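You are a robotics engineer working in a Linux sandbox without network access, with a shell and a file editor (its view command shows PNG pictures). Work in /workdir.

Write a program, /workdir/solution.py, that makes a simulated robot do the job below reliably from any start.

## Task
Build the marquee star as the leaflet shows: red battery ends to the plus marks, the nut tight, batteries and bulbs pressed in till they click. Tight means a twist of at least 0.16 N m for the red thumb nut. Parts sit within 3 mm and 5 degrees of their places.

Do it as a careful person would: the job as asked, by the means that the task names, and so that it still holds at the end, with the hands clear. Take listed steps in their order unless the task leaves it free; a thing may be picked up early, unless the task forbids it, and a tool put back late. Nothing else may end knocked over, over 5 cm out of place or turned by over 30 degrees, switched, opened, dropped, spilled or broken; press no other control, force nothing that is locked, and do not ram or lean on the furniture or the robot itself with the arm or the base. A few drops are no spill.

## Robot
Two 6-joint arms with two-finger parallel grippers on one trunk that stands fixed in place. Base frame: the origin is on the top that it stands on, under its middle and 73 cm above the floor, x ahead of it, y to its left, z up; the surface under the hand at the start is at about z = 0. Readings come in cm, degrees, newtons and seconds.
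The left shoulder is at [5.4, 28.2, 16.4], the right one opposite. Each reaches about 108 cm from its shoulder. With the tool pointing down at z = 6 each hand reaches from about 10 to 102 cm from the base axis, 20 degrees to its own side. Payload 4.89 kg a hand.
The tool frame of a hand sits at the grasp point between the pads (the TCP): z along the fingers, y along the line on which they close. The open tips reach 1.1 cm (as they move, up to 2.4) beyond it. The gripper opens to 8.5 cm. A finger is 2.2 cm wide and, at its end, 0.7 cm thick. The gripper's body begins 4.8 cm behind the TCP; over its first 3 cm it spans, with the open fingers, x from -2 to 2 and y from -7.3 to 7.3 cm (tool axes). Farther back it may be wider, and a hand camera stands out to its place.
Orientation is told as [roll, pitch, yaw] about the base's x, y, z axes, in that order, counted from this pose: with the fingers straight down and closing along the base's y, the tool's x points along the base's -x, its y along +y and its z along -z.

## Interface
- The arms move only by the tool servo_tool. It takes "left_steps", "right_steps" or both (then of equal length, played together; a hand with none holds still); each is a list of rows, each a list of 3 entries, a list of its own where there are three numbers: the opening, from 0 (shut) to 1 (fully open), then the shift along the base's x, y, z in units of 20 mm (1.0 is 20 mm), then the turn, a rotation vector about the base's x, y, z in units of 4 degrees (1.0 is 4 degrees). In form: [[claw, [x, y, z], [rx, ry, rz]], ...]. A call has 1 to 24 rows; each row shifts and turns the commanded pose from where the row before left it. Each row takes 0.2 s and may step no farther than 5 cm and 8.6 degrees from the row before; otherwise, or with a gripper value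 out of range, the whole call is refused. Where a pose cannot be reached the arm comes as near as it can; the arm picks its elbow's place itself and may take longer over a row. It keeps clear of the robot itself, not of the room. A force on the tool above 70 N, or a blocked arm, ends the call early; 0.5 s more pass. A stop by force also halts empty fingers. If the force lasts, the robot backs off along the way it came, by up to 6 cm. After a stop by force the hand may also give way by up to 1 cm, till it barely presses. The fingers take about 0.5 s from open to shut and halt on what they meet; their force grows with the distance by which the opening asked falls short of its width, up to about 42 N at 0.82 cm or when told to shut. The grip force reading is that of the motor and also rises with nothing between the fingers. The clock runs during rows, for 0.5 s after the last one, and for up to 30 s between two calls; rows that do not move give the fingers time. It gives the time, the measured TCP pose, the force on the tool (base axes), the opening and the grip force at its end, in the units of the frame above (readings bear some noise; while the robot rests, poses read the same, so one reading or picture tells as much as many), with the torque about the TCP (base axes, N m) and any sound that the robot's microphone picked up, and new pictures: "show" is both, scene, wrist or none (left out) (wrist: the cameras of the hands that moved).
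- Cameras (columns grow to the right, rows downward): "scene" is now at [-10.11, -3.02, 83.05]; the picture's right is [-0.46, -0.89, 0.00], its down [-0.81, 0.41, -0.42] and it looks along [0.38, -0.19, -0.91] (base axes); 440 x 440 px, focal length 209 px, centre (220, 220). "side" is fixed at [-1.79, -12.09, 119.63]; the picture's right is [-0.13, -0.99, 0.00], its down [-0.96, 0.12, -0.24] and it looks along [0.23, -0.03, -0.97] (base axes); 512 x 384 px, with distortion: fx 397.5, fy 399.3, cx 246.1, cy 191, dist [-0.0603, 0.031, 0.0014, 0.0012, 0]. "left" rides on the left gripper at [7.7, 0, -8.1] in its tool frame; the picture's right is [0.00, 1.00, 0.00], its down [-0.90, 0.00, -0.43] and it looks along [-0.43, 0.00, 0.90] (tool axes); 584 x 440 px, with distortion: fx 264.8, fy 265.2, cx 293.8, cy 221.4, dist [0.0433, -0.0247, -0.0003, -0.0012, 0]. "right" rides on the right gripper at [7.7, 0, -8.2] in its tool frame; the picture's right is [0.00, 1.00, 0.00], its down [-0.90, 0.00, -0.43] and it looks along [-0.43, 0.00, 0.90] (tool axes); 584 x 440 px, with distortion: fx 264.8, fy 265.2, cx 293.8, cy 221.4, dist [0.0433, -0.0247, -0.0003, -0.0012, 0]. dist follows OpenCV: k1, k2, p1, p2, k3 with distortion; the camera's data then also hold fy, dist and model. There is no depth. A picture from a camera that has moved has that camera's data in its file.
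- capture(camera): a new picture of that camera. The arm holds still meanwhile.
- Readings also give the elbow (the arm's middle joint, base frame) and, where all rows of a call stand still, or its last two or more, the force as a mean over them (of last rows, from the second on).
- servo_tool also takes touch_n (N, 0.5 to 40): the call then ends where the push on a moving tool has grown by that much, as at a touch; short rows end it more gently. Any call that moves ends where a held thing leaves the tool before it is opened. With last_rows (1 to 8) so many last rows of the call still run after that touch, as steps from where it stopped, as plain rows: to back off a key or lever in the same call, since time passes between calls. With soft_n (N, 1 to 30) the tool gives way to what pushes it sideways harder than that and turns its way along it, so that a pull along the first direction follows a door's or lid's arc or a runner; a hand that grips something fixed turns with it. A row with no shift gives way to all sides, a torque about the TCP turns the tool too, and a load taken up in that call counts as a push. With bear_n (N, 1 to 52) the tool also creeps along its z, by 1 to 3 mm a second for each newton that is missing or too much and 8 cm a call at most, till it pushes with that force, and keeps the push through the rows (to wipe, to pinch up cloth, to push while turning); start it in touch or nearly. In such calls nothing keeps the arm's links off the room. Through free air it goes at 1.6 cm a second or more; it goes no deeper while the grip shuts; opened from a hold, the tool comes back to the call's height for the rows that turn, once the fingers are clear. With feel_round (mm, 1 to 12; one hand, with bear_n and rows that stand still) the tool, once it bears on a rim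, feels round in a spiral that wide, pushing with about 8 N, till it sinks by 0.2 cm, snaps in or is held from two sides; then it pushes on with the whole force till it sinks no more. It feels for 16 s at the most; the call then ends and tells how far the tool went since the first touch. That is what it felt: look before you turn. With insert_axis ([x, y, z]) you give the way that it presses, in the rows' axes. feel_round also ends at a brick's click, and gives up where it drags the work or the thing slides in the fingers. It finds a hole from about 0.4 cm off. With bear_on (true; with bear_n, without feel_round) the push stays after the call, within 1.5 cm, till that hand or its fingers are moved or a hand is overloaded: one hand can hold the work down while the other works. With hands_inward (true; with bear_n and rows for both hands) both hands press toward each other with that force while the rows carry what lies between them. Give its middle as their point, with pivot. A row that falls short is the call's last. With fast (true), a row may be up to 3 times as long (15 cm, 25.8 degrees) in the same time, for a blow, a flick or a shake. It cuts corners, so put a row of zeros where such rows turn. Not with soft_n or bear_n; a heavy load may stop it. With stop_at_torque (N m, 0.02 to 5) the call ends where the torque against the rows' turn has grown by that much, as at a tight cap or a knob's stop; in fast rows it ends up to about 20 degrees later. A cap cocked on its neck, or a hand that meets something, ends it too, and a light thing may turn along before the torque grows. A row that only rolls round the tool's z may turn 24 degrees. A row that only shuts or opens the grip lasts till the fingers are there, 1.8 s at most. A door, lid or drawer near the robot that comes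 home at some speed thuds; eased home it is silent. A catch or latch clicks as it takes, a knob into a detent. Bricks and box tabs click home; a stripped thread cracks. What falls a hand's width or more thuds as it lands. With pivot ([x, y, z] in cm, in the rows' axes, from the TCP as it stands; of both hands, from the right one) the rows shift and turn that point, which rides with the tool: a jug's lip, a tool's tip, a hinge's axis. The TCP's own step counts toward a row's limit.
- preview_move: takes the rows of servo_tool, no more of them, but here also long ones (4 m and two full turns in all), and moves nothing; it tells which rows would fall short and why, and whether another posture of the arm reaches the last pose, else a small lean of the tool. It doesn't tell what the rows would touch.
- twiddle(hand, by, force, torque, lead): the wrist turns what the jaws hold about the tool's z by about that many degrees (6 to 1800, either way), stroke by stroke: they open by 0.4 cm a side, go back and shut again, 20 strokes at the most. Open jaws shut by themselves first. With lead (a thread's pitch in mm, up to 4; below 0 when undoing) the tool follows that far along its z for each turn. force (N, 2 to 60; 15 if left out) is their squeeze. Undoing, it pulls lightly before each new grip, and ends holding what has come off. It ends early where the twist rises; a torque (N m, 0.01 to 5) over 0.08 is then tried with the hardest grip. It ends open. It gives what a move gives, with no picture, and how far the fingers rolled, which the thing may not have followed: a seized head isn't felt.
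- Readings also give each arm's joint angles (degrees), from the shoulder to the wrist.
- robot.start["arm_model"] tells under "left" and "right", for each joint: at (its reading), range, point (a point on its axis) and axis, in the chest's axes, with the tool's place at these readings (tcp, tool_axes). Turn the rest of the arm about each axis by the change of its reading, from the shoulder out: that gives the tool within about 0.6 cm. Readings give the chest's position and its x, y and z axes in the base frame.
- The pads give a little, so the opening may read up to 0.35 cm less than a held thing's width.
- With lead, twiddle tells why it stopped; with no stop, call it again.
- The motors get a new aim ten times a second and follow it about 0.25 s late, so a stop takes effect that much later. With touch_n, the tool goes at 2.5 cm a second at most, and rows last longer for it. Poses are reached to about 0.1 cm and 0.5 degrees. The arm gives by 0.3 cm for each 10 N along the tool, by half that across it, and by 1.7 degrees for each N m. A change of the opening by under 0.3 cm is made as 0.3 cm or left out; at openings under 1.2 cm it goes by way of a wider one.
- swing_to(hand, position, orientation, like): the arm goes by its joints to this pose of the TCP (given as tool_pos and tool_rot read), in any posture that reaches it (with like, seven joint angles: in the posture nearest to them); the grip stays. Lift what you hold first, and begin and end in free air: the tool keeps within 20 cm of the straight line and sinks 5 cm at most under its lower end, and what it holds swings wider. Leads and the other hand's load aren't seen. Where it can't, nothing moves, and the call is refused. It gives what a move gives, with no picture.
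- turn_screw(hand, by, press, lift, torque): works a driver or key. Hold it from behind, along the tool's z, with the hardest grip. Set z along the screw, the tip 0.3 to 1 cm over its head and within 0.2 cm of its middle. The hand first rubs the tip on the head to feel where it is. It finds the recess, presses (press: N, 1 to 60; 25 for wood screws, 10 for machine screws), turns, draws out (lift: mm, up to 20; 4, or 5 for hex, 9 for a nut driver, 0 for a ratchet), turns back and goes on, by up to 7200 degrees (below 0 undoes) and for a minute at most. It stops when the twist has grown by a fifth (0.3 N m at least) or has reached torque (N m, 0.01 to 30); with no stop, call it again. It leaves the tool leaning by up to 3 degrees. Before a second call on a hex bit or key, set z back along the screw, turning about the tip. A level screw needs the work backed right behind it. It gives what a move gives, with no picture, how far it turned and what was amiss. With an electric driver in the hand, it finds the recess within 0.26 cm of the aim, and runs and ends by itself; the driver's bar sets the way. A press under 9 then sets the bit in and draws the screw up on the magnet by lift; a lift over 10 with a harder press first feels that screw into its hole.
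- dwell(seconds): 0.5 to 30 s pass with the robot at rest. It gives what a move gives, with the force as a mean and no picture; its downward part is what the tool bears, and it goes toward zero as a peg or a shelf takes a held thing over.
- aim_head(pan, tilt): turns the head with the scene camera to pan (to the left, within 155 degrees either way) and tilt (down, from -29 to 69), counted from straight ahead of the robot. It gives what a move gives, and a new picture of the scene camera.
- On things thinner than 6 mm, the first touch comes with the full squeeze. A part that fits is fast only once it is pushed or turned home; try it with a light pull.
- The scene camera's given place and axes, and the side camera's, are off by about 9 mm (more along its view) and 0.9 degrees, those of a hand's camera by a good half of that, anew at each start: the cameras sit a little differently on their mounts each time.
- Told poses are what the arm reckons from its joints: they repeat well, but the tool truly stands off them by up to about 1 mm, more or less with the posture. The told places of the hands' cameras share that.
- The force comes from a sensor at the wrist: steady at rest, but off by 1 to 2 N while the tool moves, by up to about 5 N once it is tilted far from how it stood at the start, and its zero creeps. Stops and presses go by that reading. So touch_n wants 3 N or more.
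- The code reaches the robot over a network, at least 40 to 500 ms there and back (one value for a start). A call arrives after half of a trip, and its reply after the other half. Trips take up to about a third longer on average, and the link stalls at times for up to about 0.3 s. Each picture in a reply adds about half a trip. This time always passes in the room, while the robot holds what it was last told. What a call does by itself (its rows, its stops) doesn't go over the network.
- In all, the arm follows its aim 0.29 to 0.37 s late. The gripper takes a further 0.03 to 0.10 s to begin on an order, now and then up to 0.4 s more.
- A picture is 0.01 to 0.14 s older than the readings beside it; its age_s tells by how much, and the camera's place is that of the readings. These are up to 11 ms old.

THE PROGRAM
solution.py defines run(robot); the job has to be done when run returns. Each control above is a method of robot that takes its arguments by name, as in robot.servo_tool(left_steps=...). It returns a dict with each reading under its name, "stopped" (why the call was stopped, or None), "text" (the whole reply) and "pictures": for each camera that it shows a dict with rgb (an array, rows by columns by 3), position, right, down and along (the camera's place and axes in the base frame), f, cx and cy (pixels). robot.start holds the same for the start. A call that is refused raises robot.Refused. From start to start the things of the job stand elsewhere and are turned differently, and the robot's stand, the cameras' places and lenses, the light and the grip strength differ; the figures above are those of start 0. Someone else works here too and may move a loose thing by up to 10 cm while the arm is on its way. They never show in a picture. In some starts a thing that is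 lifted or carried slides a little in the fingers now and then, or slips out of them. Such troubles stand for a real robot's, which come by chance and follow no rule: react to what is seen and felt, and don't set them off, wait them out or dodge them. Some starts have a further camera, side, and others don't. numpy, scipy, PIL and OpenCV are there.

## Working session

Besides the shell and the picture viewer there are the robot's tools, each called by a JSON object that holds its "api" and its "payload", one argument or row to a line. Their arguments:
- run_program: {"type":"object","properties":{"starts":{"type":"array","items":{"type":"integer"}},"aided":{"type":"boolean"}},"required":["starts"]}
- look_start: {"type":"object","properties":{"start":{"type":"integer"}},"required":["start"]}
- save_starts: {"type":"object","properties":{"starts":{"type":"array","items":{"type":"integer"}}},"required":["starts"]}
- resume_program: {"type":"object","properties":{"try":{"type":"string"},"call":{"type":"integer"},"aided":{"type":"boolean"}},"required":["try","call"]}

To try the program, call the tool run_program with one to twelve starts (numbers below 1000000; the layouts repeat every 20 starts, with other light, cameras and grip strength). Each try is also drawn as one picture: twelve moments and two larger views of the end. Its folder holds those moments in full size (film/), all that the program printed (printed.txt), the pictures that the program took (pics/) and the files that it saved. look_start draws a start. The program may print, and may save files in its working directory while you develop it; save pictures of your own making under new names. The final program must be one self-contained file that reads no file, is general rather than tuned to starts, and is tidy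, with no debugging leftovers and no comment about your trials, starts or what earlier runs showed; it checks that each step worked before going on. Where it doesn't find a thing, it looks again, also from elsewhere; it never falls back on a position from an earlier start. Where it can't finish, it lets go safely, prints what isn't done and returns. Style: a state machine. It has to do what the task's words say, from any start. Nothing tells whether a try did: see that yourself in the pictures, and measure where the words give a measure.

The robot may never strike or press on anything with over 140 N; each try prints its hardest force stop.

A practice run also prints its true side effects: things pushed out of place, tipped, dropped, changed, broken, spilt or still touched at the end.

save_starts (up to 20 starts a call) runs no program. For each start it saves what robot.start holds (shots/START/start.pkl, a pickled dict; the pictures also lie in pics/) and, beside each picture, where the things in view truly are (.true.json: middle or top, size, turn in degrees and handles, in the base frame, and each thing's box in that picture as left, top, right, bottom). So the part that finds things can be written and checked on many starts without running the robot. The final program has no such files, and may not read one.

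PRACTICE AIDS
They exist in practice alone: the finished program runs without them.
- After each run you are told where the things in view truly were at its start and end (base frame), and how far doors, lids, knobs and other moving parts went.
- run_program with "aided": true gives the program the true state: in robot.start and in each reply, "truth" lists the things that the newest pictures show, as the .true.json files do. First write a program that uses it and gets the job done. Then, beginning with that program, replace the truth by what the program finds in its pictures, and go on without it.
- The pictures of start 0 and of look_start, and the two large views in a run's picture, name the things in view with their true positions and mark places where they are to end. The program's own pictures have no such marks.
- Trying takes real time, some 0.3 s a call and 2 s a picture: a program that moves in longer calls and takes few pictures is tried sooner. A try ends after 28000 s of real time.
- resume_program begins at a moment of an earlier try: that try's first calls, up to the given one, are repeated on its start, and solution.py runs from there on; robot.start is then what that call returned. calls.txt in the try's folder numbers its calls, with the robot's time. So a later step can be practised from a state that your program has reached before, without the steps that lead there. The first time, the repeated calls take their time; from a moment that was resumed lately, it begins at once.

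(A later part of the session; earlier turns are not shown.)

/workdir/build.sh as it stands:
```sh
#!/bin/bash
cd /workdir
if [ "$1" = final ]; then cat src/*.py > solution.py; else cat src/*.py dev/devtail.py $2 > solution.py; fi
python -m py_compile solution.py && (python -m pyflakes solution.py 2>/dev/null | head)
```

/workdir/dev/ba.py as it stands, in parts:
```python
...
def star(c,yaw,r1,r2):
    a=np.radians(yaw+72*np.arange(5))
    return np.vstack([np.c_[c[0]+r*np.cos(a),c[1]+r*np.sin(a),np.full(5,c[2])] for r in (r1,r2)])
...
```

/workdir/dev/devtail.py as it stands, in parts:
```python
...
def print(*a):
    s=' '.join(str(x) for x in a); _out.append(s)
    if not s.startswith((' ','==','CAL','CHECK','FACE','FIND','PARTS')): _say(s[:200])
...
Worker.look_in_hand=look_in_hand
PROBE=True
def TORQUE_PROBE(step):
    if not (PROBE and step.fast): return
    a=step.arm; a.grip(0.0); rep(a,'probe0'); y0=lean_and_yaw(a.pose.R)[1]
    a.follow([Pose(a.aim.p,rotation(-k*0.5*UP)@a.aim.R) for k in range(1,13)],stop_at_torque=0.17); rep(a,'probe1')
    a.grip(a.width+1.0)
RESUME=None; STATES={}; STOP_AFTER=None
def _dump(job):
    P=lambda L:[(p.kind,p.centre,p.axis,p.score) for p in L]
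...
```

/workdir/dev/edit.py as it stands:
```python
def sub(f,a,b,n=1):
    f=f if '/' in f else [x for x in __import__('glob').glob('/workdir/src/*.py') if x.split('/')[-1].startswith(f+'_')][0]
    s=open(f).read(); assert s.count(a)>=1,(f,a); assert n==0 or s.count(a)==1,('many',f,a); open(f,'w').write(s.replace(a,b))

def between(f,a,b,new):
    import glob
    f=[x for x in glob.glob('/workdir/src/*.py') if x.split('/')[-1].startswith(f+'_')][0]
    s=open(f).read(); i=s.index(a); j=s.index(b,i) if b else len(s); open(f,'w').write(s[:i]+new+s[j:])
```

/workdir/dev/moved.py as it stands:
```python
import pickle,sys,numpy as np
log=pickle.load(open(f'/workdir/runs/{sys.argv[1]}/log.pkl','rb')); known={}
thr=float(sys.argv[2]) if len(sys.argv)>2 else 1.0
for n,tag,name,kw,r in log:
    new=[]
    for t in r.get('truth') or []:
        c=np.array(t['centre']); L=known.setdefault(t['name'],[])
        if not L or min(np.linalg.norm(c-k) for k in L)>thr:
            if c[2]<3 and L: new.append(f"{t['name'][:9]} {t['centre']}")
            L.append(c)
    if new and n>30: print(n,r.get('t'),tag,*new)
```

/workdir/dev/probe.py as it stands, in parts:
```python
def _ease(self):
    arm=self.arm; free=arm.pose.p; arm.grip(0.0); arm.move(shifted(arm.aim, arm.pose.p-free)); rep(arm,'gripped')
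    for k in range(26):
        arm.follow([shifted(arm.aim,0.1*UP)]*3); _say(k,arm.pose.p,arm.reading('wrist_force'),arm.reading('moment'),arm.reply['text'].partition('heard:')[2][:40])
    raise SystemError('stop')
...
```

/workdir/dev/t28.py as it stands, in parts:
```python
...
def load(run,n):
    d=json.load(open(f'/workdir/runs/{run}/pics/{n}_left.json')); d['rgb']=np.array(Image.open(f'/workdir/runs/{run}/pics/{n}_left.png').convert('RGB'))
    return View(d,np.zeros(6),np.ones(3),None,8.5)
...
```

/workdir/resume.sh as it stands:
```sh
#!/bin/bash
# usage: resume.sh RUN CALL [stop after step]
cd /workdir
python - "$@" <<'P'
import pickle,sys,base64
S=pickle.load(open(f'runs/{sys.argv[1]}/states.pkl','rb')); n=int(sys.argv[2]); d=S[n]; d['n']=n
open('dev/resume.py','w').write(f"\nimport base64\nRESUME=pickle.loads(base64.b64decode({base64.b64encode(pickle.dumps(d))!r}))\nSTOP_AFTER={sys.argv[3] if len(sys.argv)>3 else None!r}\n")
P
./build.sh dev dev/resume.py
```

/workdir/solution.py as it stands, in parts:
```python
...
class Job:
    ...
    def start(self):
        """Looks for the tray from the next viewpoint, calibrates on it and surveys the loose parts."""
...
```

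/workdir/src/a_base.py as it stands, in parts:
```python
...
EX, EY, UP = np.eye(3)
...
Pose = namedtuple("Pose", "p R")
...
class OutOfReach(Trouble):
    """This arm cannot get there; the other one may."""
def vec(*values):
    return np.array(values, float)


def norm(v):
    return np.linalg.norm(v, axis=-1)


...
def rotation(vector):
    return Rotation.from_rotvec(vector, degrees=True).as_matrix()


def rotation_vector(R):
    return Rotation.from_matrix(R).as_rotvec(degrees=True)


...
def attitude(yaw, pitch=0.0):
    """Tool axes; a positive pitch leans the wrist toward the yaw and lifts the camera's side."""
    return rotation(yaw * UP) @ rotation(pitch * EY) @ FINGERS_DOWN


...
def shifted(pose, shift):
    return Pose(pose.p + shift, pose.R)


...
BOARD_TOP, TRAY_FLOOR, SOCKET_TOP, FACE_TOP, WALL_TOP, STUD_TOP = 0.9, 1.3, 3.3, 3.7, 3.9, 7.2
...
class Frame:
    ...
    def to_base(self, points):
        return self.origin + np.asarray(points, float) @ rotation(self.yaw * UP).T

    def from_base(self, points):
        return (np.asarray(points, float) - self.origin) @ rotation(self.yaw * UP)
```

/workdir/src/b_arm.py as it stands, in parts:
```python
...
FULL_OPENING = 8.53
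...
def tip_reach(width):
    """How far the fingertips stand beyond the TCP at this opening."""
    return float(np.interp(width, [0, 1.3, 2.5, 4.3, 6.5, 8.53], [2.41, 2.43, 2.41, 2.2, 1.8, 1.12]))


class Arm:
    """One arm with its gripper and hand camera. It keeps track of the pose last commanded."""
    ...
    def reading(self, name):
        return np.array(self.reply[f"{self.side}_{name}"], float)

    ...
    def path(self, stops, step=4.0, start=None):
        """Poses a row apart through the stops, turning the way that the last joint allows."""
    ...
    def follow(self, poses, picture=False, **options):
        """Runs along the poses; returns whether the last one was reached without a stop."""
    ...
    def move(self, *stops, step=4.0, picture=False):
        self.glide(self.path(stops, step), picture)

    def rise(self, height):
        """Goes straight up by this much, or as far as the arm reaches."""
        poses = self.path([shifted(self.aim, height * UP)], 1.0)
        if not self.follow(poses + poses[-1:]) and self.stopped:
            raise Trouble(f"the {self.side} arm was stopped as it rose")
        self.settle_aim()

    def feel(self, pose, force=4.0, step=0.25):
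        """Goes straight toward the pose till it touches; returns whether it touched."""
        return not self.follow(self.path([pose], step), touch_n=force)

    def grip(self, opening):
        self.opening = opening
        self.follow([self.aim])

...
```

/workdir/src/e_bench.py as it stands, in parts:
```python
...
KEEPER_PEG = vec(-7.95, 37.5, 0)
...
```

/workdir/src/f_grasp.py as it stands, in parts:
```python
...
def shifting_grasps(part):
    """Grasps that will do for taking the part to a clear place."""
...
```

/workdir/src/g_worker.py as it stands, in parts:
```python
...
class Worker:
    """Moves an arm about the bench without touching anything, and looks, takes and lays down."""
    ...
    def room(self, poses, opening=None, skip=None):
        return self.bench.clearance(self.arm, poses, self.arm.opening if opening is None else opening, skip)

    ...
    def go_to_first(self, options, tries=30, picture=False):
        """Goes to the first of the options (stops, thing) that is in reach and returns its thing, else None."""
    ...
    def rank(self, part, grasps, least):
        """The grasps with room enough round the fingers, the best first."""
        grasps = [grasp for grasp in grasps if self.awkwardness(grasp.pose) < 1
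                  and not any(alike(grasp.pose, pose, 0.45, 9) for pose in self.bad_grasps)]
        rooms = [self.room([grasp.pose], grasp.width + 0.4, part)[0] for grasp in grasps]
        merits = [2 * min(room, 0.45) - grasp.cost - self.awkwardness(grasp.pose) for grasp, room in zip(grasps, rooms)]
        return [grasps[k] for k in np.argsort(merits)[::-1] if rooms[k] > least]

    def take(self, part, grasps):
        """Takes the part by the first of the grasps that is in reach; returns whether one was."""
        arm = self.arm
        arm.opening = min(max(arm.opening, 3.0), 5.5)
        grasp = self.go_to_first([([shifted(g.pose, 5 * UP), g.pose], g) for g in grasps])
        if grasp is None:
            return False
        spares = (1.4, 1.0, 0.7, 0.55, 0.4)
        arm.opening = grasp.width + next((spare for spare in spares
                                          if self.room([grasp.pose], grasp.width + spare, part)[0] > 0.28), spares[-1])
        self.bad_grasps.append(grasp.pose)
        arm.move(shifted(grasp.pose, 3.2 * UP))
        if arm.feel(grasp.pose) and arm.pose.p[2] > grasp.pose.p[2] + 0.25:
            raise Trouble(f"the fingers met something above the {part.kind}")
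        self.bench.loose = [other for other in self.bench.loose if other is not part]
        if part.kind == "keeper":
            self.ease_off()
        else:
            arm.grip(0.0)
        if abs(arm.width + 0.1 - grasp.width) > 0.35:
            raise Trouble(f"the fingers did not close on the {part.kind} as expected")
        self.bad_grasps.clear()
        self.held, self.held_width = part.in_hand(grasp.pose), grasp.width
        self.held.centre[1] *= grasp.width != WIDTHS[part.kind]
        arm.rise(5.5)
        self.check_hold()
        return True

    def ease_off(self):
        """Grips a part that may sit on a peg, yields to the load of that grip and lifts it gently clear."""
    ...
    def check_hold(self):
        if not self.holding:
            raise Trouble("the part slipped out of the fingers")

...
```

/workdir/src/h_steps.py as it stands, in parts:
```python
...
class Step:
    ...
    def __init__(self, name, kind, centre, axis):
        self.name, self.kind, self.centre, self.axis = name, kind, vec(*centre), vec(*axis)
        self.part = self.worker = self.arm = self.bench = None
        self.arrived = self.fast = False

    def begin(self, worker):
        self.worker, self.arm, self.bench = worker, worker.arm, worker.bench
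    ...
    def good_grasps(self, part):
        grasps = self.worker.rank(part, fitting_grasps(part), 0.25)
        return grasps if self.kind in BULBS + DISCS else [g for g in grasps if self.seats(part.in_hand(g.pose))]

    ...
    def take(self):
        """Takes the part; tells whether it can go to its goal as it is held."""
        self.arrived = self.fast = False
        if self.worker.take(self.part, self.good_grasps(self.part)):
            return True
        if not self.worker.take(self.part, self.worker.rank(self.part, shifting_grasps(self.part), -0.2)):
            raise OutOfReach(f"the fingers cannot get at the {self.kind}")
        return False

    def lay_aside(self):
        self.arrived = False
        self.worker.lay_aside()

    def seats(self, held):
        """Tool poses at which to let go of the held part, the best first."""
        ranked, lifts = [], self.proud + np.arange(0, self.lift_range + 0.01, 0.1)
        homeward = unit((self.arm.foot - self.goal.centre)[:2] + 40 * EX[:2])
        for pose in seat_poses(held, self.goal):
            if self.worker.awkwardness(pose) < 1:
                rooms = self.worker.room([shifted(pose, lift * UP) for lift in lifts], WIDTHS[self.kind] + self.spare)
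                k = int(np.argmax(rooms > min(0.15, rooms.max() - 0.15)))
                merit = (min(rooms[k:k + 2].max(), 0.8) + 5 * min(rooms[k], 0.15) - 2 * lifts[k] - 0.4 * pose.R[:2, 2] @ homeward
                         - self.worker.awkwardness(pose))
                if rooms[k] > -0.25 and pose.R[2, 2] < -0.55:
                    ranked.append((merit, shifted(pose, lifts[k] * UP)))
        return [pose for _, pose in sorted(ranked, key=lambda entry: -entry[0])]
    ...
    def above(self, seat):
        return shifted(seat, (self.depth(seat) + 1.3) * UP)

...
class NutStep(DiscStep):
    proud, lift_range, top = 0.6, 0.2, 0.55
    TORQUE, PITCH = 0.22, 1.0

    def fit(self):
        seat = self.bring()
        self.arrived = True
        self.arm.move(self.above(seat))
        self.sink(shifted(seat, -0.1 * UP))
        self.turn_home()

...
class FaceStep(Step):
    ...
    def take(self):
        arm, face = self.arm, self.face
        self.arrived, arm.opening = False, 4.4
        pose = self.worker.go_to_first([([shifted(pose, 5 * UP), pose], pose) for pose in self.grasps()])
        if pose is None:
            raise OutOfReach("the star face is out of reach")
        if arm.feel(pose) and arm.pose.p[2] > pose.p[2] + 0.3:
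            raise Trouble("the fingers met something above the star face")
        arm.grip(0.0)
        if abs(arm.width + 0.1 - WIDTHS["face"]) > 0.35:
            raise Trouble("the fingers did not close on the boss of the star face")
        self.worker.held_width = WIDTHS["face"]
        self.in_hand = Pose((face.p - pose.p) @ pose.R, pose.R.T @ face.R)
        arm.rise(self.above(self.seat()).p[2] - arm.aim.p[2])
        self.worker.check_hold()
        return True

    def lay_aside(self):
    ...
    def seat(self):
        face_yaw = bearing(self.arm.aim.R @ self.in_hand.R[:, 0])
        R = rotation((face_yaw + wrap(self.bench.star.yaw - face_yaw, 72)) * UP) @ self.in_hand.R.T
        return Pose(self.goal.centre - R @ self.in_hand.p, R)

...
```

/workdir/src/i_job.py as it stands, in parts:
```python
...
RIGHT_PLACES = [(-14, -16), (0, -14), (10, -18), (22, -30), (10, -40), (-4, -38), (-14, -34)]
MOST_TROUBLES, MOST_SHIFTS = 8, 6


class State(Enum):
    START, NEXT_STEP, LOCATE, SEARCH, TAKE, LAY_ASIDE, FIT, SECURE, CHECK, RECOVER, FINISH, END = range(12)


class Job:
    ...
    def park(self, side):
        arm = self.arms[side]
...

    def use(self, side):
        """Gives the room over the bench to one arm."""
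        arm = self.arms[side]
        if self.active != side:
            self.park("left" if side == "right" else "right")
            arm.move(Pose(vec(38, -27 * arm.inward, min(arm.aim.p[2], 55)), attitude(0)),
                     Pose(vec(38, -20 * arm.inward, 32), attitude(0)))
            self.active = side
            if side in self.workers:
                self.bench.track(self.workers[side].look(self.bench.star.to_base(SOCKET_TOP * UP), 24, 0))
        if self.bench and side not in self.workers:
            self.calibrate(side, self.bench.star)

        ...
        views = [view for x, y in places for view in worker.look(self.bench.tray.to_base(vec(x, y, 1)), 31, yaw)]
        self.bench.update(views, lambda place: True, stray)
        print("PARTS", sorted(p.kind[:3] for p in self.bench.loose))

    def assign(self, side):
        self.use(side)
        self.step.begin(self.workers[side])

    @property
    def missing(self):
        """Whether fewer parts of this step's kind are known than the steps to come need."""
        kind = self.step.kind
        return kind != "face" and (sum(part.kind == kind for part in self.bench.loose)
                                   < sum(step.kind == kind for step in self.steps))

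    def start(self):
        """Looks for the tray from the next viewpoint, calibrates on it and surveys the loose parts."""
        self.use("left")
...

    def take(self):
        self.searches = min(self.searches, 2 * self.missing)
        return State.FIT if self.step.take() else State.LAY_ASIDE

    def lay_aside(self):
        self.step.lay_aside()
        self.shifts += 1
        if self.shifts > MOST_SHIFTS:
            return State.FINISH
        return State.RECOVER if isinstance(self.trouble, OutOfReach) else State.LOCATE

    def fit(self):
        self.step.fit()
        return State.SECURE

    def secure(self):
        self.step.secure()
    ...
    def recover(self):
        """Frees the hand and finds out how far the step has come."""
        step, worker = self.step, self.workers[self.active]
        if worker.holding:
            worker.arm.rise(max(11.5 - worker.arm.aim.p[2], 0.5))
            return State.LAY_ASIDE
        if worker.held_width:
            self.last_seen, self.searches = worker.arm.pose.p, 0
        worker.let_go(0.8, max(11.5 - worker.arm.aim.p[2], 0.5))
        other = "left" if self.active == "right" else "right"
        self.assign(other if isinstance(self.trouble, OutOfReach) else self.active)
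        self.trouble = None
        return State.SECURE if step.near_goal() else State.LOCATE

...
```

{"api": "resume_program", "payload": {
  "try": "018_start53",
  "call": 73,
  "aided": true
}}

```text
start 53: the program ran to its end; ended at 205 s after 35 calls; force stops 0; side effects: mq keeper is still touched; picture: runs/019_start53/film.png
truly, at the start (base frame, cm): battery keeper middle [25.2, 15.5, 1.9], turned -90.0 degrees; star face middle [31.9, -55.0, 1.8], turned -54.0 degrees; glitter rosette middle [34.2, 11.1, 1.4], turned 91.0 degrees; teal battery middle [18.7, -3.2, 1.3], turned -1.0 degrees; teal battery middle [47.8, -4.4, 1.6], turned -170.0 degrees; red thumb nut middle [48.1, 1.0, 1.6], turned -163.0 degrees; red bulb middle [22.8, 9.7, 1.8], turned 147.0 degrees; red bulb middle [45.6, 21.3, 0.9], turned 99.0 degrees; red bulb middle [33.9, -0.9, 1.8], turned 169.0 degrees; red bulb middle [52.7, 15.3, 1.8], turned 93.0 degrees; red bulb middle [26.7, -2.5, 1.8], turned 110.0 degrees; gold bulb middle [18.7, 5.3, 0.9], turned 170.0 degrees; gold bulb middle [40.7, 12.4, 1.8], turned -137.0 degrees; gold bulb middle [43.5, 8.1, 1.8], turned -146.0 degrees; gold bulb middle [29.4, 20.8, 1.3], turned 133.0 degrees; gold bulb middle [23.4, 20.5, 1.3], turned 92.0 degrees
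truly, at the end (base frame, cm): battery keeper middle [25.2, 15.5, 4.5], turned -90.0 degrees; star face middle [31.9, -55.0, 1.8], turned -54.0 degrees; glitter rosette middle [34.2, 11.0, 1.4], turned 91.0 degrees; teal battery middle [35.3, -22.0, 2.2], turned -91.0 degrees; teal battery middle [31.1, -22.0, 2.1], turned -90.0 degrees; red thumb nut middle [48.1, 1.0, 1.6], turned -163.0 degrees; red bulb middle [22.8, 9.7, 1.8], turned 149.0 degrees; red bulb middle [45.6, 21.3, 0.9], turned 99.0 degrees; red bulb middle [33.9, -1.0, 1.8], turned 170.0 degrees; red bulb middle [52.7, 15.3, 1.8], turned 92.0 degrees; red bulb middle [26.7, -2.5, 1.8], turned 111.0 degrees; gold bulb middle [18.7, 5.3, 0.9], turned 170.0 degrees; gold bulb middle [40.7, 12.4, 1.8], turned -137.0 degrees; gold bulb middle [43.5, 8.1, 1.8], turned -147.0 degrees; gold bulb middle [29.6, 20.7, 1.3], turned 121.0 degrees; gold bulb middle [23.4, 20.5, 1.3], turned 99.0 degrees
0 [25.19 15.52  3.83] [ 0.5 -0.5 -2.6] [ 0.08  0.03 -0.02] 
1 [25.19 15.52  3.83] [ 1.2 -0.7 -6.3] [0.07 0.09 0.  ] 
2 [25.19 15.52  3.85] [ 1.  -0.5 -9.3] [-0.01  0.05  0.  ] 
3 [25.2  15.52  3.91] [  0.6  -0.9 -10.7] [0.04 0.04 0.  ] 
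4 [25.23 15.51  4.28] [ 0.1 -0.4  0.3] [ 0.07  0.03 -0.01] 
5 [25.22 15.5   4.36] [ 0.4 -0.7  0.3] [0.12 0.05 0.  ] 
6 [25.23 15.5   4.48] [ 0.2 -0.7  0.3] [ 0.11  0.04 -0.01] 
7 [25.22 15.5   4.57] [ 0.4 -0.5 -0.1] [ 0.07  0.08 -0.01] 
8 [25.22 15.51  4.74] [ 0.5 -0.4  0. ] [ 0.07  0.08 -0.01] 
9 [25.2  15.49  4.83] [ 0.4 -0.5  0.1] [ 0.07  0.07 -0.01] 
10 [25.21 15.49  4.93] [ 0.6 -0.3 -0.1] [ 0.04  0.09 -0.01] 
11 [25.21 15.48  5.  ] [ 0.2 -0.3 -0.1] [0.03 0.04 0.  ] 
12 [25.22 15.51  5.11] [ 0.2 -0.2  0. ] [0.03 0.05 0.  ] 
13 [25.21 15.48  5.19] [ 0.6 -0.3 -0.1] [ 0.06  0.09 -0.01] 
14 [25.19 15.5   5.31] [ 0.5 -0.4 -0.1] [ 0.06  0.08 -0.03] 
15 [25.22 15.51  5.4 ] [ 0.   0.2 -0.4] [-0.03  0.   -0.03] 
16 [25.22 15.5   5.49] [ 0.2 -0.2 -0.5] [ 0.02  0.04 -0.01] 
17 [25.21 15.49  5.59] [ 0.3 -0.2 -0.4] [ 0.02  0.06 -0.01] 
18 [25.18 15.49  5.68] [ 0.   0.3 -0.2] [-0.04  0.02 -0.01] 
19 [25.21 15.5   5.79] [ 0.3 -0.1 -0.1] [ 0.02  0.05 -0.02] 
20 [25.19 15.48  5.88] [ 0.5  0.  -0.2] [ 0.01  0.09 -0.02] 
21 [25.22 15.51  5.99] [ 0.8 -0.2  0.1] [ 0.03  0.12 -0.02] 
22 [25.21 15.51  6.09] [0.7 0.  0.2] [ 0.01  0.1  -0.01] 
23 [25.23 15.49  6.18] [ 0.6 -0.1 -0.4] [ 0.03  0.09 -0.01] 
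24 [25.22 15.49  6.27] [ 0.5 -0.3 -0.2] [ 0.05  0.08 -0.01] 
25 [25.2  15.5   6.36] [ 0.1 -0.4 -0.3] [ 0.06  0.03 -0.02] 
e 1657, in run
    state = getattr(self, state.name.lower())()
  File "solution.py", line 1869, in g
    r=f(self)
  File "solution.py", line 1769, in take
    return State.FIT if self.step.take() else State.LAY_ASIDE
                        ~~~~~~~~~~~~~~^^
  File "solution.py", line 1222, in take
    if self.worker.take(self.part, self.good_grasps(self.part)):
       ~~~~~~~~~~~~~~~~^^^^^^^^^^^^^^^^^^^^^^^^^^^^^^^^^^^^^^^^
  File "solution.py", line 1077, in take
    self.ease_off()
    ~~~~~~~~~~~~~^^
  File "solution.py", line 1929, in _ease
    raise SystemError('stop')
SystemError: stop

real 81 sim 205.3 calls 108 left ['keeper'] 14
```

```bash
cd /workdir; cat > dev/e.py <<'E'
from edit import *
between('g','''        if part.kind == "keeper":
            self.ease_off()''','''        if abs(arm.width + 0.1''','''        arm.grip(0.0)
''')
between('g','''        arm.rise(5.5)
        self.check_hold()
        return True
''','''    @property
    def holding''','''        return True

    def hold_board(self):
        """Presses the board down with the shut fingers, at a clear spot between the star and the keeper's peg."""
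        arm, tray = self.arm, self.bench.tray
        arm.opening = 0.0
        poses = [Pose(tray.to_base(vec(x, y, BOARD_TOP + tip_reach(0))), attitude(0))
                 for y, x in product(range(16, -3, -3), (-8, -11, -5))]
        poses = [pose for pose in poses if self.room([shifted(pose, 0.4 * UP)])[0] > 1.0]
        for _ in range(3):
            pose = self.go_to_first([([shifted(pose, 4 * UP), pose], pose) for pose in poses], 8)
            if pose is None:
                break
            if arm.feel(shifted(pose, -0.7 * UP)) and arm.pose.p[2] < pose.p[2] + 0.3:
                arm.follow([arm.aim] * 4, bear_n=35, bear_on=True)
                return
            arm.rise(4.0)
            poses = [other for other in poses if norm(other.p - pose.p) > 5]
        print("the board could not be held down")

''')
sub('g','''"""Takes the part by the first of the grasps that is in reach; returns whether one was."""''','''"""Grips the part by the first of the grasps that is in reach; returns whether one was."""''')
between('h','''    def take(self):
        """Takes the part; tells''','    def lay_aside','''    def take(self):
        """Grips the part: so that it can go straight to its goal, or else so that it can be shifted."""
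        self.arrived = self.fast = False
        self.direct = self.worker.take(self.part, self.good_grasps(self.part))
        if not self.direct and not self.worker.take(self.part, self.worker.rank(self.part, shifting_grasps(self.part), -0.2)):
            raise OutOfReach(f"the fingers cannot get at the {self.kind}")

    @property
    def on_peg(self):
        return self.kind == "keeper" and norm((self.bench.tray.from_base(self.part.centre) - KEEPER_PEG)[:2]) < 1.5

    def lift(self):
        self.arm.rise(5.5)
        self.worker.check_hold()

''')
sub('h','''        self.arrived = self.fast = False

    def begin''','''        self.direct = self.arrived = self.fast = False

    def begin''')
sub('h','self.arrived, arm.opening = False, 4.4','self.direct, self.arrived, arm.opening = True, False, 4.4')
sub('h','''        arm.rise(self.above(self.seat()).p[2] - arm.aim.p[2])
        self.worker.check_hold()
        return True
''','''
    def lift(self):
        self.arm.rise(self.above(self.seat()).p[2] - self.arm.aim.p[2])
        self.worker.check_hold()
''')
sub('i','START, NEXT_STEP, LOCATE, SEARCH, TAKE, LAY_ASIDE, FIT, SECURE, CHECK, RECOVER, FINISH, END = range(12)','''(START, NEXT_STEP, LOCATE, SEARCH, TAKE, PULL_OFF, LIFT, LAY_ASIDE, FIT, SECURE, CHECK, RECOVER, FINISH,
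     END) = range(14)''')
sub('i','''        return State.FIT if self.step.take() else State.LAY_ASIDE
''','''        self.step.take()
        return State.PULL_OFF if self.step.on_peg else State.LIFT

    def pull_off(self):
        """The keeper sits tight on its peg, so the other hand holds the light board down meanwhile."""
        side, arm = OTHER[self.active], self.arms[self.active]
        try:
            self.unpark(side)
            Worker(self.arms[side], self.bench).hold_board()
            PULL_PROBE(arm)
            arm.follow(arm.path([shifted(arm.aim, 1.6 * UP)], 0.2))
        finally:
            self.arms[side].rise(5.0)
            self.park(side)
        return State.LIFT

    def lift(self):
        self.step.lift()
        return State.FIT if self.step.direct else State.LAY_ASIDE
''')
between('i','    def use(self, side):','''            self.active = side''','''    def unpark(self, side):
        arm = self.arms[side]
        arm.move(Pose(vec(38, -27 * arm.inward, min(arm.aim.p[2], 55)), attitude(0)),
                 Pose(vec(38, -20 * arm.inward, 32), attitude(0)))

    def use(self, side):
        """Gives the room over the bench to one arm."""
        if self.active != side:
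            self.park(OTHER[side])
            self.unpark(side)
''')
sub('i','''        other = "left" if self.active == "right" else "right"
        self.assign(other if''','''        self.assign(OTHER[self.active] if''')
sub('i','MOST_TROUBLES, MOST_SHIFTS = 8, 6','''MOST_TROUBLES, MOST_SHIFTS = 8, 6
OTHER = {"left": "right", "right": "left"}''')
sub('/workdir/dev/devtail.py','PROBE=True\n','''PROBE=True
def PULL_PROBE(arm):
    F=[]
    for k in range(14):
        arm.follow([shifted(arm.aim,0.1*UP)]*3); F.append((float(arm.pose.p[2]),float(arm.reading('wrist_force')[2]),float(arm.reply['right_wrist_force'][2])))
        if k and F[-1][1]>F[-2][1]+2: break
    print('  PULL',F)
''')
E
python dev/e.py; grep -B1 "== keeper:locate" runs/017_start33/log.txt runs/017_start28/log.txt; sed -n '/def pull_off/,/def lay_aside/p' src/i_job.py; n=$(grep -B1 "== keeper:locate" runs/017_start33/log.txt | head -1 | grep -o '[0-9]*'); ./resume.sh 017_start33 $n "thumb nut"
```

```text
runs/017_start33/log.txt-== next [92]
runs/017_start33/log.txt:== keeper:locate [92 188.3]
--
runs/017_start28/log.txt-== next [157]
runs/017_start28/log.txt:== keeper:locate [157 262.9]
    def pull_off(self):
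        """The keeper sits tight on its peg, so the other hand holds the light board down meanwhile."""
        side, arm = OTHER[self.active], self.arms[self.active]
        try:
            self.unpark(side)
            Worker(self.arms[side], self.bench).hold_board()
            PULL_PROBE(arm)
            arm.follow(arm.path([shifted(arm.aim, 1.6 * UP)], 0.2))
        finally:
            self.arms[side].rise(5.0)
            self.park(side)
        return State.LIFT

    def lift(self):
        self.step.lift()
        return State.FIT if self.step.direct else State.LAY_ASIDE

    def lay_aside(self):
```

```bash
cd /workdir; cat > dev/e.py <<'E'
from edit import *
sub('i','''        arm = self.arms[side]
        if side in self.workers:
            self.workers[side].go_to_first([([Pose(vec(38, -22 * arm.inward, 34), attitude(0))], True)])
''','''        arm = self.arms[side]
        if self.bench:
            Worker(arm, self.bench).go_to_first([([Pose(vec(38, -22 * arm.inward, 34), attitude(0))], True)])
        arm.opening = FULL_OPENING
''')
E
python dev/e.py; ./resume.sh 017_start33 92 "thumb nut"
```

```text
(no output)
```

{"api": "resume_program", "payload": {
  "try": "017_start33",
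  "call": 92,
  "aided": true
}}

```text
start 33: the program ran to its end; ended at 611 s after 118 calls; force stops 0; side effects: none; picture: runs/020_start33/film.png
truly, at the start (base frame, cm): battery keeper middle [25.2, 15.5, 1.9], turned -90.0 degrees; star face middle [31.9, -55.0, 1.8], turned -54.0 degrees; glitter rosette middle [34.2, 11.1, 1.4], turned 91.0 degrees; teal battery middle [18.7, -3.2, 1.3], turned -1.0 degrees; teal battery middle [47.8, -4.4, 1.6], turned -170.0 degrees; red thumb nut middle [48.1, 1.0, 1.6], turned -163.0 degrees; red bulb middle [22.8, 9.7, 1.8], turned 147.0 degrees; red bulb middle [45.6, 21.3, 0.9], turned 99.0 degrees; red bulb middle [33.9, -0.9, 1.8], turned 169.0 degrees; red bulb middle [52.7, 15.3, 1.8], turned 93.0 degrees; red bulb middle [26.7, -2.5, 1.8], turned 110.0 degrees; gold bulb middle [18.7, 5.3, 0.9], turned 170.0 degrees; gold bulb middle [40.7, 12.4, 1.8], turned -137.0 degrees; gold bulb middle [43.5, 8.1, 1.8], turned -146.0 degrees; gold bulb middle [29.4, 20.8, 1.3], turned 133.0 degrees; gold bulb middle [23.4, 20.5, 1.3], turned 92.0 degrees
truly, at the end (base frame, cm): battery keeper middle [33.2, -22.0, 3.0], turned -92.0 degrees; star face middle [34.5, -22.1, 4.2], turned -92.0 degrees; glitter rosette middle [33.3, -22.0, 5.5], turned 50.0 degrees; teal battery middle [35.3, -22.1, 2.1], turned -93.0 degrees; teal battery middle [31.1, -21.9, 2.1], turned -92.0 degrees; red thumb nut middle [33.2, -22.0, 6.6], turned 160.0 degrees; red bulb middle [22.8, 9.7, 1.8], turned 148.0 degrees; red bulb middle [45.6, 21.3, 0.9], turned 99.0 degrees; red bulb middle [33.9, -0.9, 1.8], turned 170.0 degrees; red bulb middle [52.7, 15.3, 1.8], turned 93.0 degrees; red bulb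 middle [26.7, -2.5, 1.8], turned 111.0 degrees; gold bulb middle [18.7, 5.3, 0.9], turned 169.0 degrees; gold bulb middle [40.7, 12.4, 1.8], turned -137.0 degrees; gold bulb middle [43.5, 8.1, 1.8], turned -147.0 degrees; gold bulb middle [29.6, 20.8, 1.3], turned 119.0 degrees; gold bulb middle [23.2, 20.6, 1.3], turned 153.0 degrees
real 819 sim 610.7 calls 210 left ['red bulb 1'] 10
```

```bash
cd /workdir; sed -n '/keeper:take/,/keeper:fit/p' runs/020_start33/log.txt | cut -c1-420; grep "CHECK" runs/020_start33/log.txt; python dev/moved.py 020_start33 | tail
```

```text
== keeper:take [95 194.4]
    [99 203.0] {'touch_n': 4.0} [25.24, 15.43, 3.8] F [0.0, -0.2, 0.8] w 3.28 
    [100 204.2] servo_t [25.24, 15.49, 3.8] F [-0.3, 2.6, 1.4] w 1.8 
== keeper:pull_off [100 204.2]
    [104 216.9] {'touch_n': 4.0} [25.15, -9.01, 3.31] F [1.0, 0.3, 0.9] w 0.0 stopped in row 18 (right hand): touch
    [105 218.5] {'bear_n': 35} [25.15, -9.01, 3.3] F [-5.9, -5.7, 33.5] w 0.0 
  PULL [(3.8, -2.8, 33.6), (3.8, -6.2, 33.2), (3.81, -9.4, 33.2), (3.88, -10.7, 33.2), (4.3, 0.1, 33.1)]
== keeper:lift [115 238.5]
== keeper:fit [116 240.7]
CHECK keeper [0.01 0.04 3.15] [ 0.99 -0.04 -0.1 ] 0.5209892
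CHECK askew -0.18606206877043974
CHECK face [ 0.28 -0.33  3.74] [ 0.35  0.1  -0.13]
CHECK top rosette True 0.03163204898076799
CHECK top thumb nut True 0.05163204898076934
93 None keeper:locate teal batt [31.1, -22.0, 2.2] red bulb [45.6, 21.3, 0.9] red bulb [33.9, -0.9, 1.8] red bulb [52.7, 15.3, 1.8] red bulb [26.7, -2.5, 1.8] gold bulb [40.7, 12.4, 1.8] gold bulb [43.5, 8.1, 1.8] gold bulb [29.5, 20.8, 1.3] gold bulb [23.4, 20.5, 1.3]
```

View /workdir/runs/020_start33/film.png

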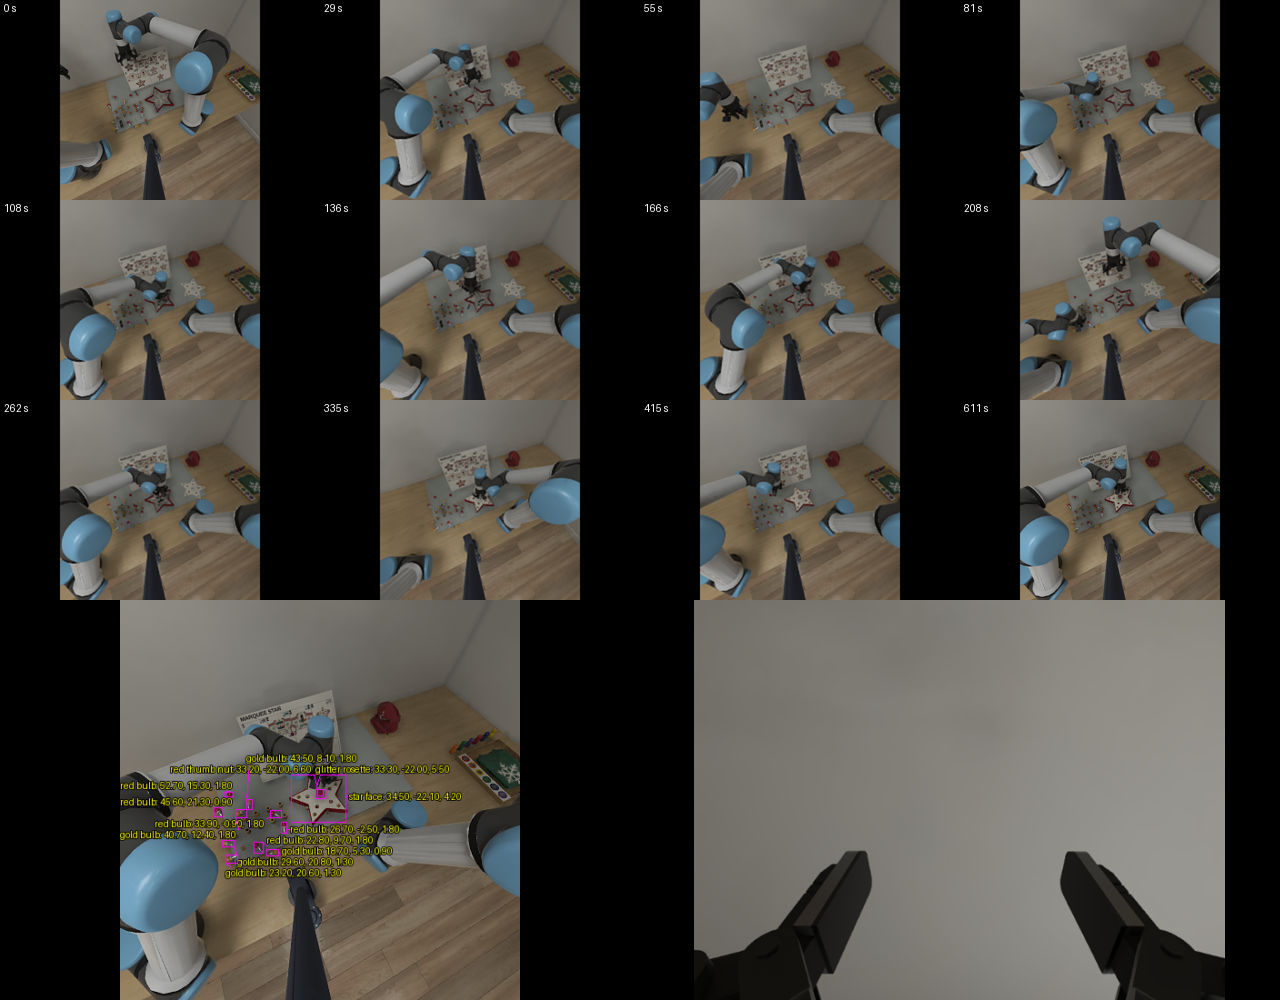

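```bash
cd /workdir; for r in runs/017_start{22,23,27,28} runs/018_start{41,44,46,50,51,52,53,54,56,57} runs/020*; do echo "${r#runs/} $(grep twiddle $r/log.txt | grep -o 'rolled: [0-9]*' | awk '{s+=$2; printf "%s ",$2} END{print "=",s}') $(grep stop_at_torque $r/log.txt | grep -o 'stopped in row [0-9]*') $(grep probe $r/log.txt | sed 's/.*\] \[\(.*\)\] F.*/\1/' | awk '{printf "%s ",$NF}') $(grep probe $r/log.txt | grep -o 'M \[.*\]' | tr -d ']' | awk '{printf "%s ",$NF}')"; done; python - <<'E'
import pickle
L=pickle.load(open('/workdir/runs/018_start44/log.pkl','rb'))
print([r['text'] for n,t,name,kw,r in L if name=='twiddle'][-1][-420:])
E
grep -n "print(\|PROBE" src/*.py; awk 'length>120' src/*.py | wc -l
```

```text
017_start22 1050 1080 35 = 2165 stopped in row 5 -26.4 -27.7  -0.04 -0.12 
017_start23 1050 900 238 = 2188  -50.6 -56.3  0.03 0.1 
017_start27 1050 900 201 = 2151 stopped in row 6 -78.9 -81.  -0.01 0.01 
017_start28 1050 900 230 = 2180 stopped in row 5 -39.1 -40.5  -0.05 -0.08 
018_start41 1050 900 232 = 2182 stopped in row 8 -34.7 -37.7  -0.03 -0.12 
018_start44 1050 900 238 = 2188 stopped in row 11 -34.3 -39.2  0.02 -0.02 
018_start46 1050 900 206 = 2156 stopped in row 9 -76.4 -79.6  0.04 0.01 
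018_start50 1050 1080 19 = 2149 stopped in row 8 -69.2 -71.8  -0.05 -0.05 
018_start51 1040 900 245 = 2185 stopped in row 6 -42.1 -44.2  -0.01 -0.02 
018_start52 1050 900 271 = 2221 stopped in row 4 -93.1 -94.1  0.01 -0.06 
018_start53 1050 900 208 = 2158 stopped in row 6 -90.4 -92.4  -0.02 0.07 
018_start54 1050 900 246 = 2196 stopped in row 4 -53.5 -54.4  -0.04 -0.1 
018_start56 1050 900 243 = 2193 stopped in row 5 -57.1 -58.2  -0.04 -0.01 
018_start57 1050 900 232 = 2182 stopped in row 10 -31.9 -36.1  0.01 0. 
020_start33 1050 900 230 = 2180 stopped in row 8 -39.2 -41.9  0. -0.05 
0.88, 3.0, 2.55]
right_moment: [-0.11, 0.4, -0.41]
right_grip_width: 3.51
right_gripper_force: 0.1
right_joint angles: [21.3, -21.8, 0.0, 66.0, 112.9, 110.0, 7.5]
right_elbow: [-8.99, -47.1, 55.9]
chest position: [-0.01, -0.0, 16.4]
chest axes: [[1.0, 0.0, 0.0], [0.0, 1.0, 0.0], [0.0, 0.0, 1.0]]
head pan, tilt: [-23.6, 68.0]
fingers rolled: 238.0
strokes: 5
stopped: the twist at the wrist rose to the torque asked for
src/c_view.py:169:    print("FIND TRAY", tray, score)
src/e_bench.py:87:        print("  TRACK", len(found), q, np.abs(misfit(q)).max().round(2), self.tray.from_base(moved(q).origin), round(moved(q).yaw - self.tray.yaw, 2))
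src/g_worker.py:123:        print("the board could not be held down")
src/h_steps.py:148:        print("CHECK top", self.name, touched, self.proud_by())
src/h_steps.py:164:        print("CHECK", self.name, self.bench.star.from_base(part.centre), part.axis, part.score)
src/h_steps.py:239:        print("CHECK askew", wrap(bearing(part.axis) - bearing(self.goal.axis), 180))
src/h_steps.py:297:        TORQUE_PROBE(self)
src/h_steps.py:346:        print("FACE", len(rings), q, np.median(np.abs(misfit(q))))
src/h_steps.py:355:                print("FIND FACE", frame, score)
src/h_steps.py:435:        print("CHECK face", star.from_base(face.p), rotation_vector(face.R))
src/i_job.py:38:                print(f"{self.step.name if self.step else 'start'}: {trouble}")
src/i_job.py:80:        print("CAL", side, len(views), arm.mount, tray, error)
src/i_job.py:87:        print("PARTS", sorted(p.kind[:3] for p in self.bench.loose))
src/i_job.py:137:            print(f"{self.step.name}: no {kind} was found")
src/i_job.py:161:            PULL_PROBE(arm)
src/i_job.py:215:            print(f"while clearing the hand: {trouble}")
src/i_job.py:216:        print("Not done: " + ", ".join(step.name for step in self.steps) if self.steps else "The star is built.")
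22
```

```bash
cd /workdir; grep twiddle runs/018_start44/log.txt | tail -1 | cut -c1-30; grep -n -i twiddle runs/018_start44/calls.txt | cut -c1-100; cat src/a_base.py src/b_arm.py > solution.py; cat >> solution.py <<'E'
def run(robot):
    np.set_printoptions(suppress=True,precision=3)
    import pickle
    robot.start.setdefault('arm_model',{'left':{'point':[[6,42,0]]}})
    a=Arm(robot,'left'); a.reply=robot.dwell(seconds=0.5); a.aim=a.pose; m0=a.reading('moment')[2]; a.grip(0.0); y0=a.reading('tool_rot')[2]; out=[]
    for k in range(60):
        a.follow([Pose(a.aim.p,rotation(-1.0*UP)@a.aim.R)]*3)
        m=a.reading('moment')[2]-m0; h=a.reply['text'].partition('heard:')[2][:20].strip()
        out.append(f"{y0-a.reading('tool_rot')[2]:.1f}:{m:.2f}{h}")
        if abs(m)>0.9: break
    print(m0,' '.join(out[:20])); print(' '.join(out[20:40])); print(' '.join(out[40:]))
E
```

```text
    [179 528.7] twiddle [33.1,
177:177 424.7 s twiddle
178:178 485.6 s twiddle
179:179 528.7 s twiddle
```

{"api": "resume_program", "payload": {
  "try": "018_start44",
  "call": 179
}}

```text
start 44: the program ran to its end; ended at 612 s after 62 calls; force stops 0; side effects: mq nut is still touched; picture: runs/021_start44/film.png
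truly, at the start (base frame, cm): battery keeper middle [25.2, 15.5, 1.9], turned -90.0 degrees; star face middle [29.3, -59.9, 1.8], turned 129.0 degrees; glitter rosette middle [50.5, 16.6, 1.4], turned -178.0 degrees; teal battery middle [35.6, 26.4, 0.7], turned 12.0 degrees; teal battery middle [12.9, -2.8, 0.7], turned -59.0 degrees; red thumb nut middle [38.5, 21.2, 0.7], turned -24.0 degrees; red bulb middle [47.8, 8.4, 1.8], turned -110.0 degrees; red bulb middle [52.1, 2.2, 1.8], turned -93.0 degrees; red bulb middle [49.2, -2.1, 1.8], turned -130.0 degrees; red bulb middle [18.8, -8.3, 0.9], turned -131.0 degrees; red bulb middle [28.9, 7.3, 1.8], turned -170.0 degrees; gold bulb middle [44.6, 2.3, 1.8], turned -23.0 degrees; gold bulb middle [52.1, 23.8, 0.9], turned 70.0 degrees; gold bulb middle [23.8, 23.6, 0.9], turned 62.0 degrees; gold bulb middle [52.6, 8.9, 1.8], turned -28.0 degrees; gold bulb middle [43.1, 23.3, 0.9], turned -146.0 degrees
truly, at the end (base frame, cm): battery keeper middle [33.2, -22.0, 3.1], turned -94.0 degrees; star face middle [32.1, -22.7, 4.3], turned 123.0 degrees; glitter rosette middle [33.1, -22.0, 5.6], turned 131.0 degrees; teal battery middle [35.3, -22.1, 2.2], turned -93.0 degrees; teal battery middle [31.1, -21.9, 2.2], turned -94.0 degrees; red thumb nut middle [33.1, -22.0, 6.7], turned -54.0 degrees; red bulb middle [47.8, 8.4, 1.8], turned -109.0 degrees; red bulb middle [52.1, 2.2, 1.8], turned -93.0 degrees; red bulb middle [49.2, -2.2, 1.8], turned -130.0 degrees; red bulb middle [18.8, -8.3, 0.9], turned -131.0 degrees; red bulb middle [28.9, 7.3, 1.8], turned -169.0 degrees; gold bulb middle [44.6, 2.2, 1.8], turned -22.0 degrees; gold bulb middle [52.1, 23.8, 0.9], turned 70.0 degrees; gold bulb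 middle [23.8, 23.6, 0.9], turned 62.0 degrees; gold bulb middle [52.6, 8.9, 1.8], turned -28.0 degrees; gold bulb middle [43.1, 23.3, 0.9], turned -146.0 degrees
-0.02 1.0:0.02 2.0:0.06 3.0:0.07 3.9:0.05 5.0:0.08 5.8:0.18 6.8:0.22 7.9:0.20 8.7:0.20 10.0:0.15 10.7:0.23 11.9:0.25 12.6:0.07 13.7:0.33 14.6:0.23 15.8:0.25 16.4:0.31 17.6:0.26 18.8:0.29 19.9:0.35
20.5:0.37 21.6:0.27 22.6:0.30 23.7:0.33 24.8:0.26 25.7:0.28 26.3:0.35 27.1:0.53 28.1:0.54 29.3:0.59 30.1:0.48 31.2:0.56 32.3:0.51 33.2:0.47 34.3:0.61 35.1:0.61 36.3:0.55 37.0:0.48 38.3:0.54 39.1:0.54
40.3:0.54 41.2:0.47 42.4:0.50 43.2:0.51 44.2:0.49 45.2:0.54 46.2:0.48 47.2:0.46 48.2:0.50 49.5:0.47 50.3:0.43 51.1:0.46 52.4:0.46 53.2:0.41 54.5:0.45 55.3:0.40 56.1:0.39 57.4:0.41 58.3:0.41 59.6:0.42
```

```bash
cd /workdir; cat > dev/e.py <<'E'
from edit import *
import re,glob
sub('h','TORQUE, PITCH = 0.22, 1.0','TORQUE, PITCH = 0.3, 1.0')
for f in glob.glob('/workdir/src/*.py'):
    s=open(f).read()
    s=re.sub(r'^ *(print\("(CHECK|FIND|FACE|CAL|PARTS|  TRACK).*|TORQUE_PROBE.*|PULL_PROBE.*)\n','',s,flags=re.M)
    open(f,'w').write(s)
D='/workdir/dev/devtail.py'
s=open(D).read(); i=s.index('PROBE=True'); j=s.index('RESUME=None')
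s=s[:i]+'''def _after(cls,name,show):
    f=getattr(cls,name)
    def g(self,*a,**k):
        r=f(self,*a,**k); print(show(self,r,*a)); return r
    setattr(cls,name,g)
_after(Step,'touch_top',lambda s,r:f'CHECK top {s.name} {r}')
_after(KeeperStep,'askew',lambda s,r:f'CHECK askew {r}')
_after(FaceStep,'measure',lambda s,r,*a:f'FACE {r and (r.p,rotation_vector(r.R))}')
_after(Job,'calibrate',lambda s,r,side,*a:f'CAL {side} {s.arms[side].mount} {s.bench.star}')
_after(Job,'survey',lambda s,r,*a:f'PARTS {sorted(p.kind[:3] for p in s.bench.loose)}')
_after(Bench,'track',lambda s,r,*a:f'  TRACK {s.tray.from_base(s.star.origin)} {s.star.yaw-s.tray.yaw:.2f}')
'''+s[j:]
open(D,'w').write(s)
E
python dev/e.py; ./build.sh; awk 'length>120 {print FILENAME":"FNR": "$0}' src/*.py; python -m pyflakes --version; python - <<'E'
import re,glob
s=''.join(open(f).read() for f in sorted(glob.glob('/workdir/src/*.py')))
names=set(re.findall(r'def (\w+)',s))|set(re.findall(r'\b([A-Z][A-Z_]{2,})\b',s))|set(re.findall(r'self\.(\w+)',s))
print([n for n in names if len(re.findall(r'\b'+n+r'\b',s))==1])
E
```

```text
src/c_view.py:192:         q = least_squares(misfit, q, loss="soft_l1" if search > 1 else "cauchy", x_scale=[1, 1, 1, 3, 3, 3, 1, 1, 1, 3]).x
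src/d_parts.py:64:         inner, outer = self.view.sample(image, self.view.project(points + np.multiply.outer([-self.gap, self.gap], outward)))
src/d_parts.py:128:     return (0.5 * e.ball(colour, radius).mean(1) + neutral * (0.27 * collar + 0.23 * stem)) * ramp(e.on_ball(colour, 0.8), -0.2, 0.8)
src/d_parts.py:134:     return (0.25 * sharp(e.ball(tones, 1.115, 0, (-50, 50, 11)), 0.6) + 0.15 * lighter(e.seam(e.view.pale, -1.06, 0.84, 1), 1.3)
src/e_bench.py:27:     columns([(x + side, y, 0) for x in (-2.03, 2.03) for side in (-0.4, 0, 0.4) for y in (-2.8, 2.8)], [1.9, 2.5], 0.17)])
src/e_bench.py:120:         fixed = [(self.tray, FIXTURES), (self.star, WALL_AND_STUD), (self.star, FACE_BOSS if self.face_on else TRAY_INSIDE)]
src/e_bench.py:183:                         or any((norm(b[:, :3] - spot) - b[:, 3]).min() < 0.3 for b in [p.balls for p in known] + tried)):
src/f_grasp.py:43:                  *product([-2.1], [1.72], (0, 180), [0], [0.4]), *product((-2.85, -3.3, -3.9), [1.0], (0, 180), [0], [0.3]),
src/f_grasp.py:54:                          norm(lean) / 120 + abs(aside) / 5 + abs(along) / 12 + 0.15 * (height < 0.25) + 0.3 * (width > 4.5))
src/g_worker.py:141:             return ((shift @ closing) ** 2 + 0.02 * np.tanh(norm(shift) / 0.4) + 0.06 * np.tanh((shift @ sight / 0.5) ** 2)
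src/h_steps.py:50:         if not self.direct and not self.worker.take(self.part, self.worker.rank(self.part, shifting_grasps(self.part), -0.2)):
src/h_steps.py:73:                 merit = (min(rooms[k:k + 2].max(), 0.8) + 5 * min(rooms[k], 0.15) - 2 * lifts[k] - 0.4 * pose.R[:2, 2] @ homeward
src/h_steps.py:337:             rings = [(view, k, find_ring(view, view.ink, places[k], search)) for view in views for k in range(len(places))]
src/h_steps.py:346:         places = [self.bench.tray.to_base(vec(x, y, 0)) for x, y in ((-2, -32), (-2, -48), (-2, -14), (10, -38), (-14, -38))]
src/h_steps.py:350:                 rough = self.measure([view], Pose(frame.origin + height * UP, rotation(frame.yaw * UP)), (1.2, 0.9), 0.1)
src/h_steps.py:361:             yield grasp_at(self.face.p + 0.7 * normal, rotation(swing(UP, normal)) @ attitude(yaw, pitch), WIDTHS["face"],
src/h_steps.py:443:     steps = [BatteryStep(f"{which} battery", "battery", (x, 0.1, 2.1), -EY) for which, x in (("first", -2.03), ("second", 2.03))]
src/h_steps.py:444:     steps += [KeeperStep("keeper", "keeper", (0, 0, 3.03), EX), FaceStep(), RosetteStep("rosette", "rosette", (0, 0, 5.55), UP),
src/h_steps.py:447:         steps += [BulbStep(f"{kind} {n + 1}", kind, (*sockets[k, :2], FACE_TOP + 1.5), UP) for n, k in enumerate((3, 4, 2, 0, 1))]
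src/i_job.py:6: CALIBRATION_LOOKS = {"left": [(-90, 25, 24, 0), (-150, 5, 21, 0), (-60, -10, 24, 7), (10, 20, 24, 0), (-30, 12, 33, -12)],
src/i_job.py:102:         path = arm.path([at_height(arm.aim, 30), Pose(vec(*VIEWPOINTS[self.troubles % len(VIEWPOINTS)]), attitude(0, 12))])
['TCP', 'recover', 'STEM_END', 'next_step', 'COLLAR', 'INTER_LINEAR', 'pull_off']
python3.13: No module named pyflakes
```

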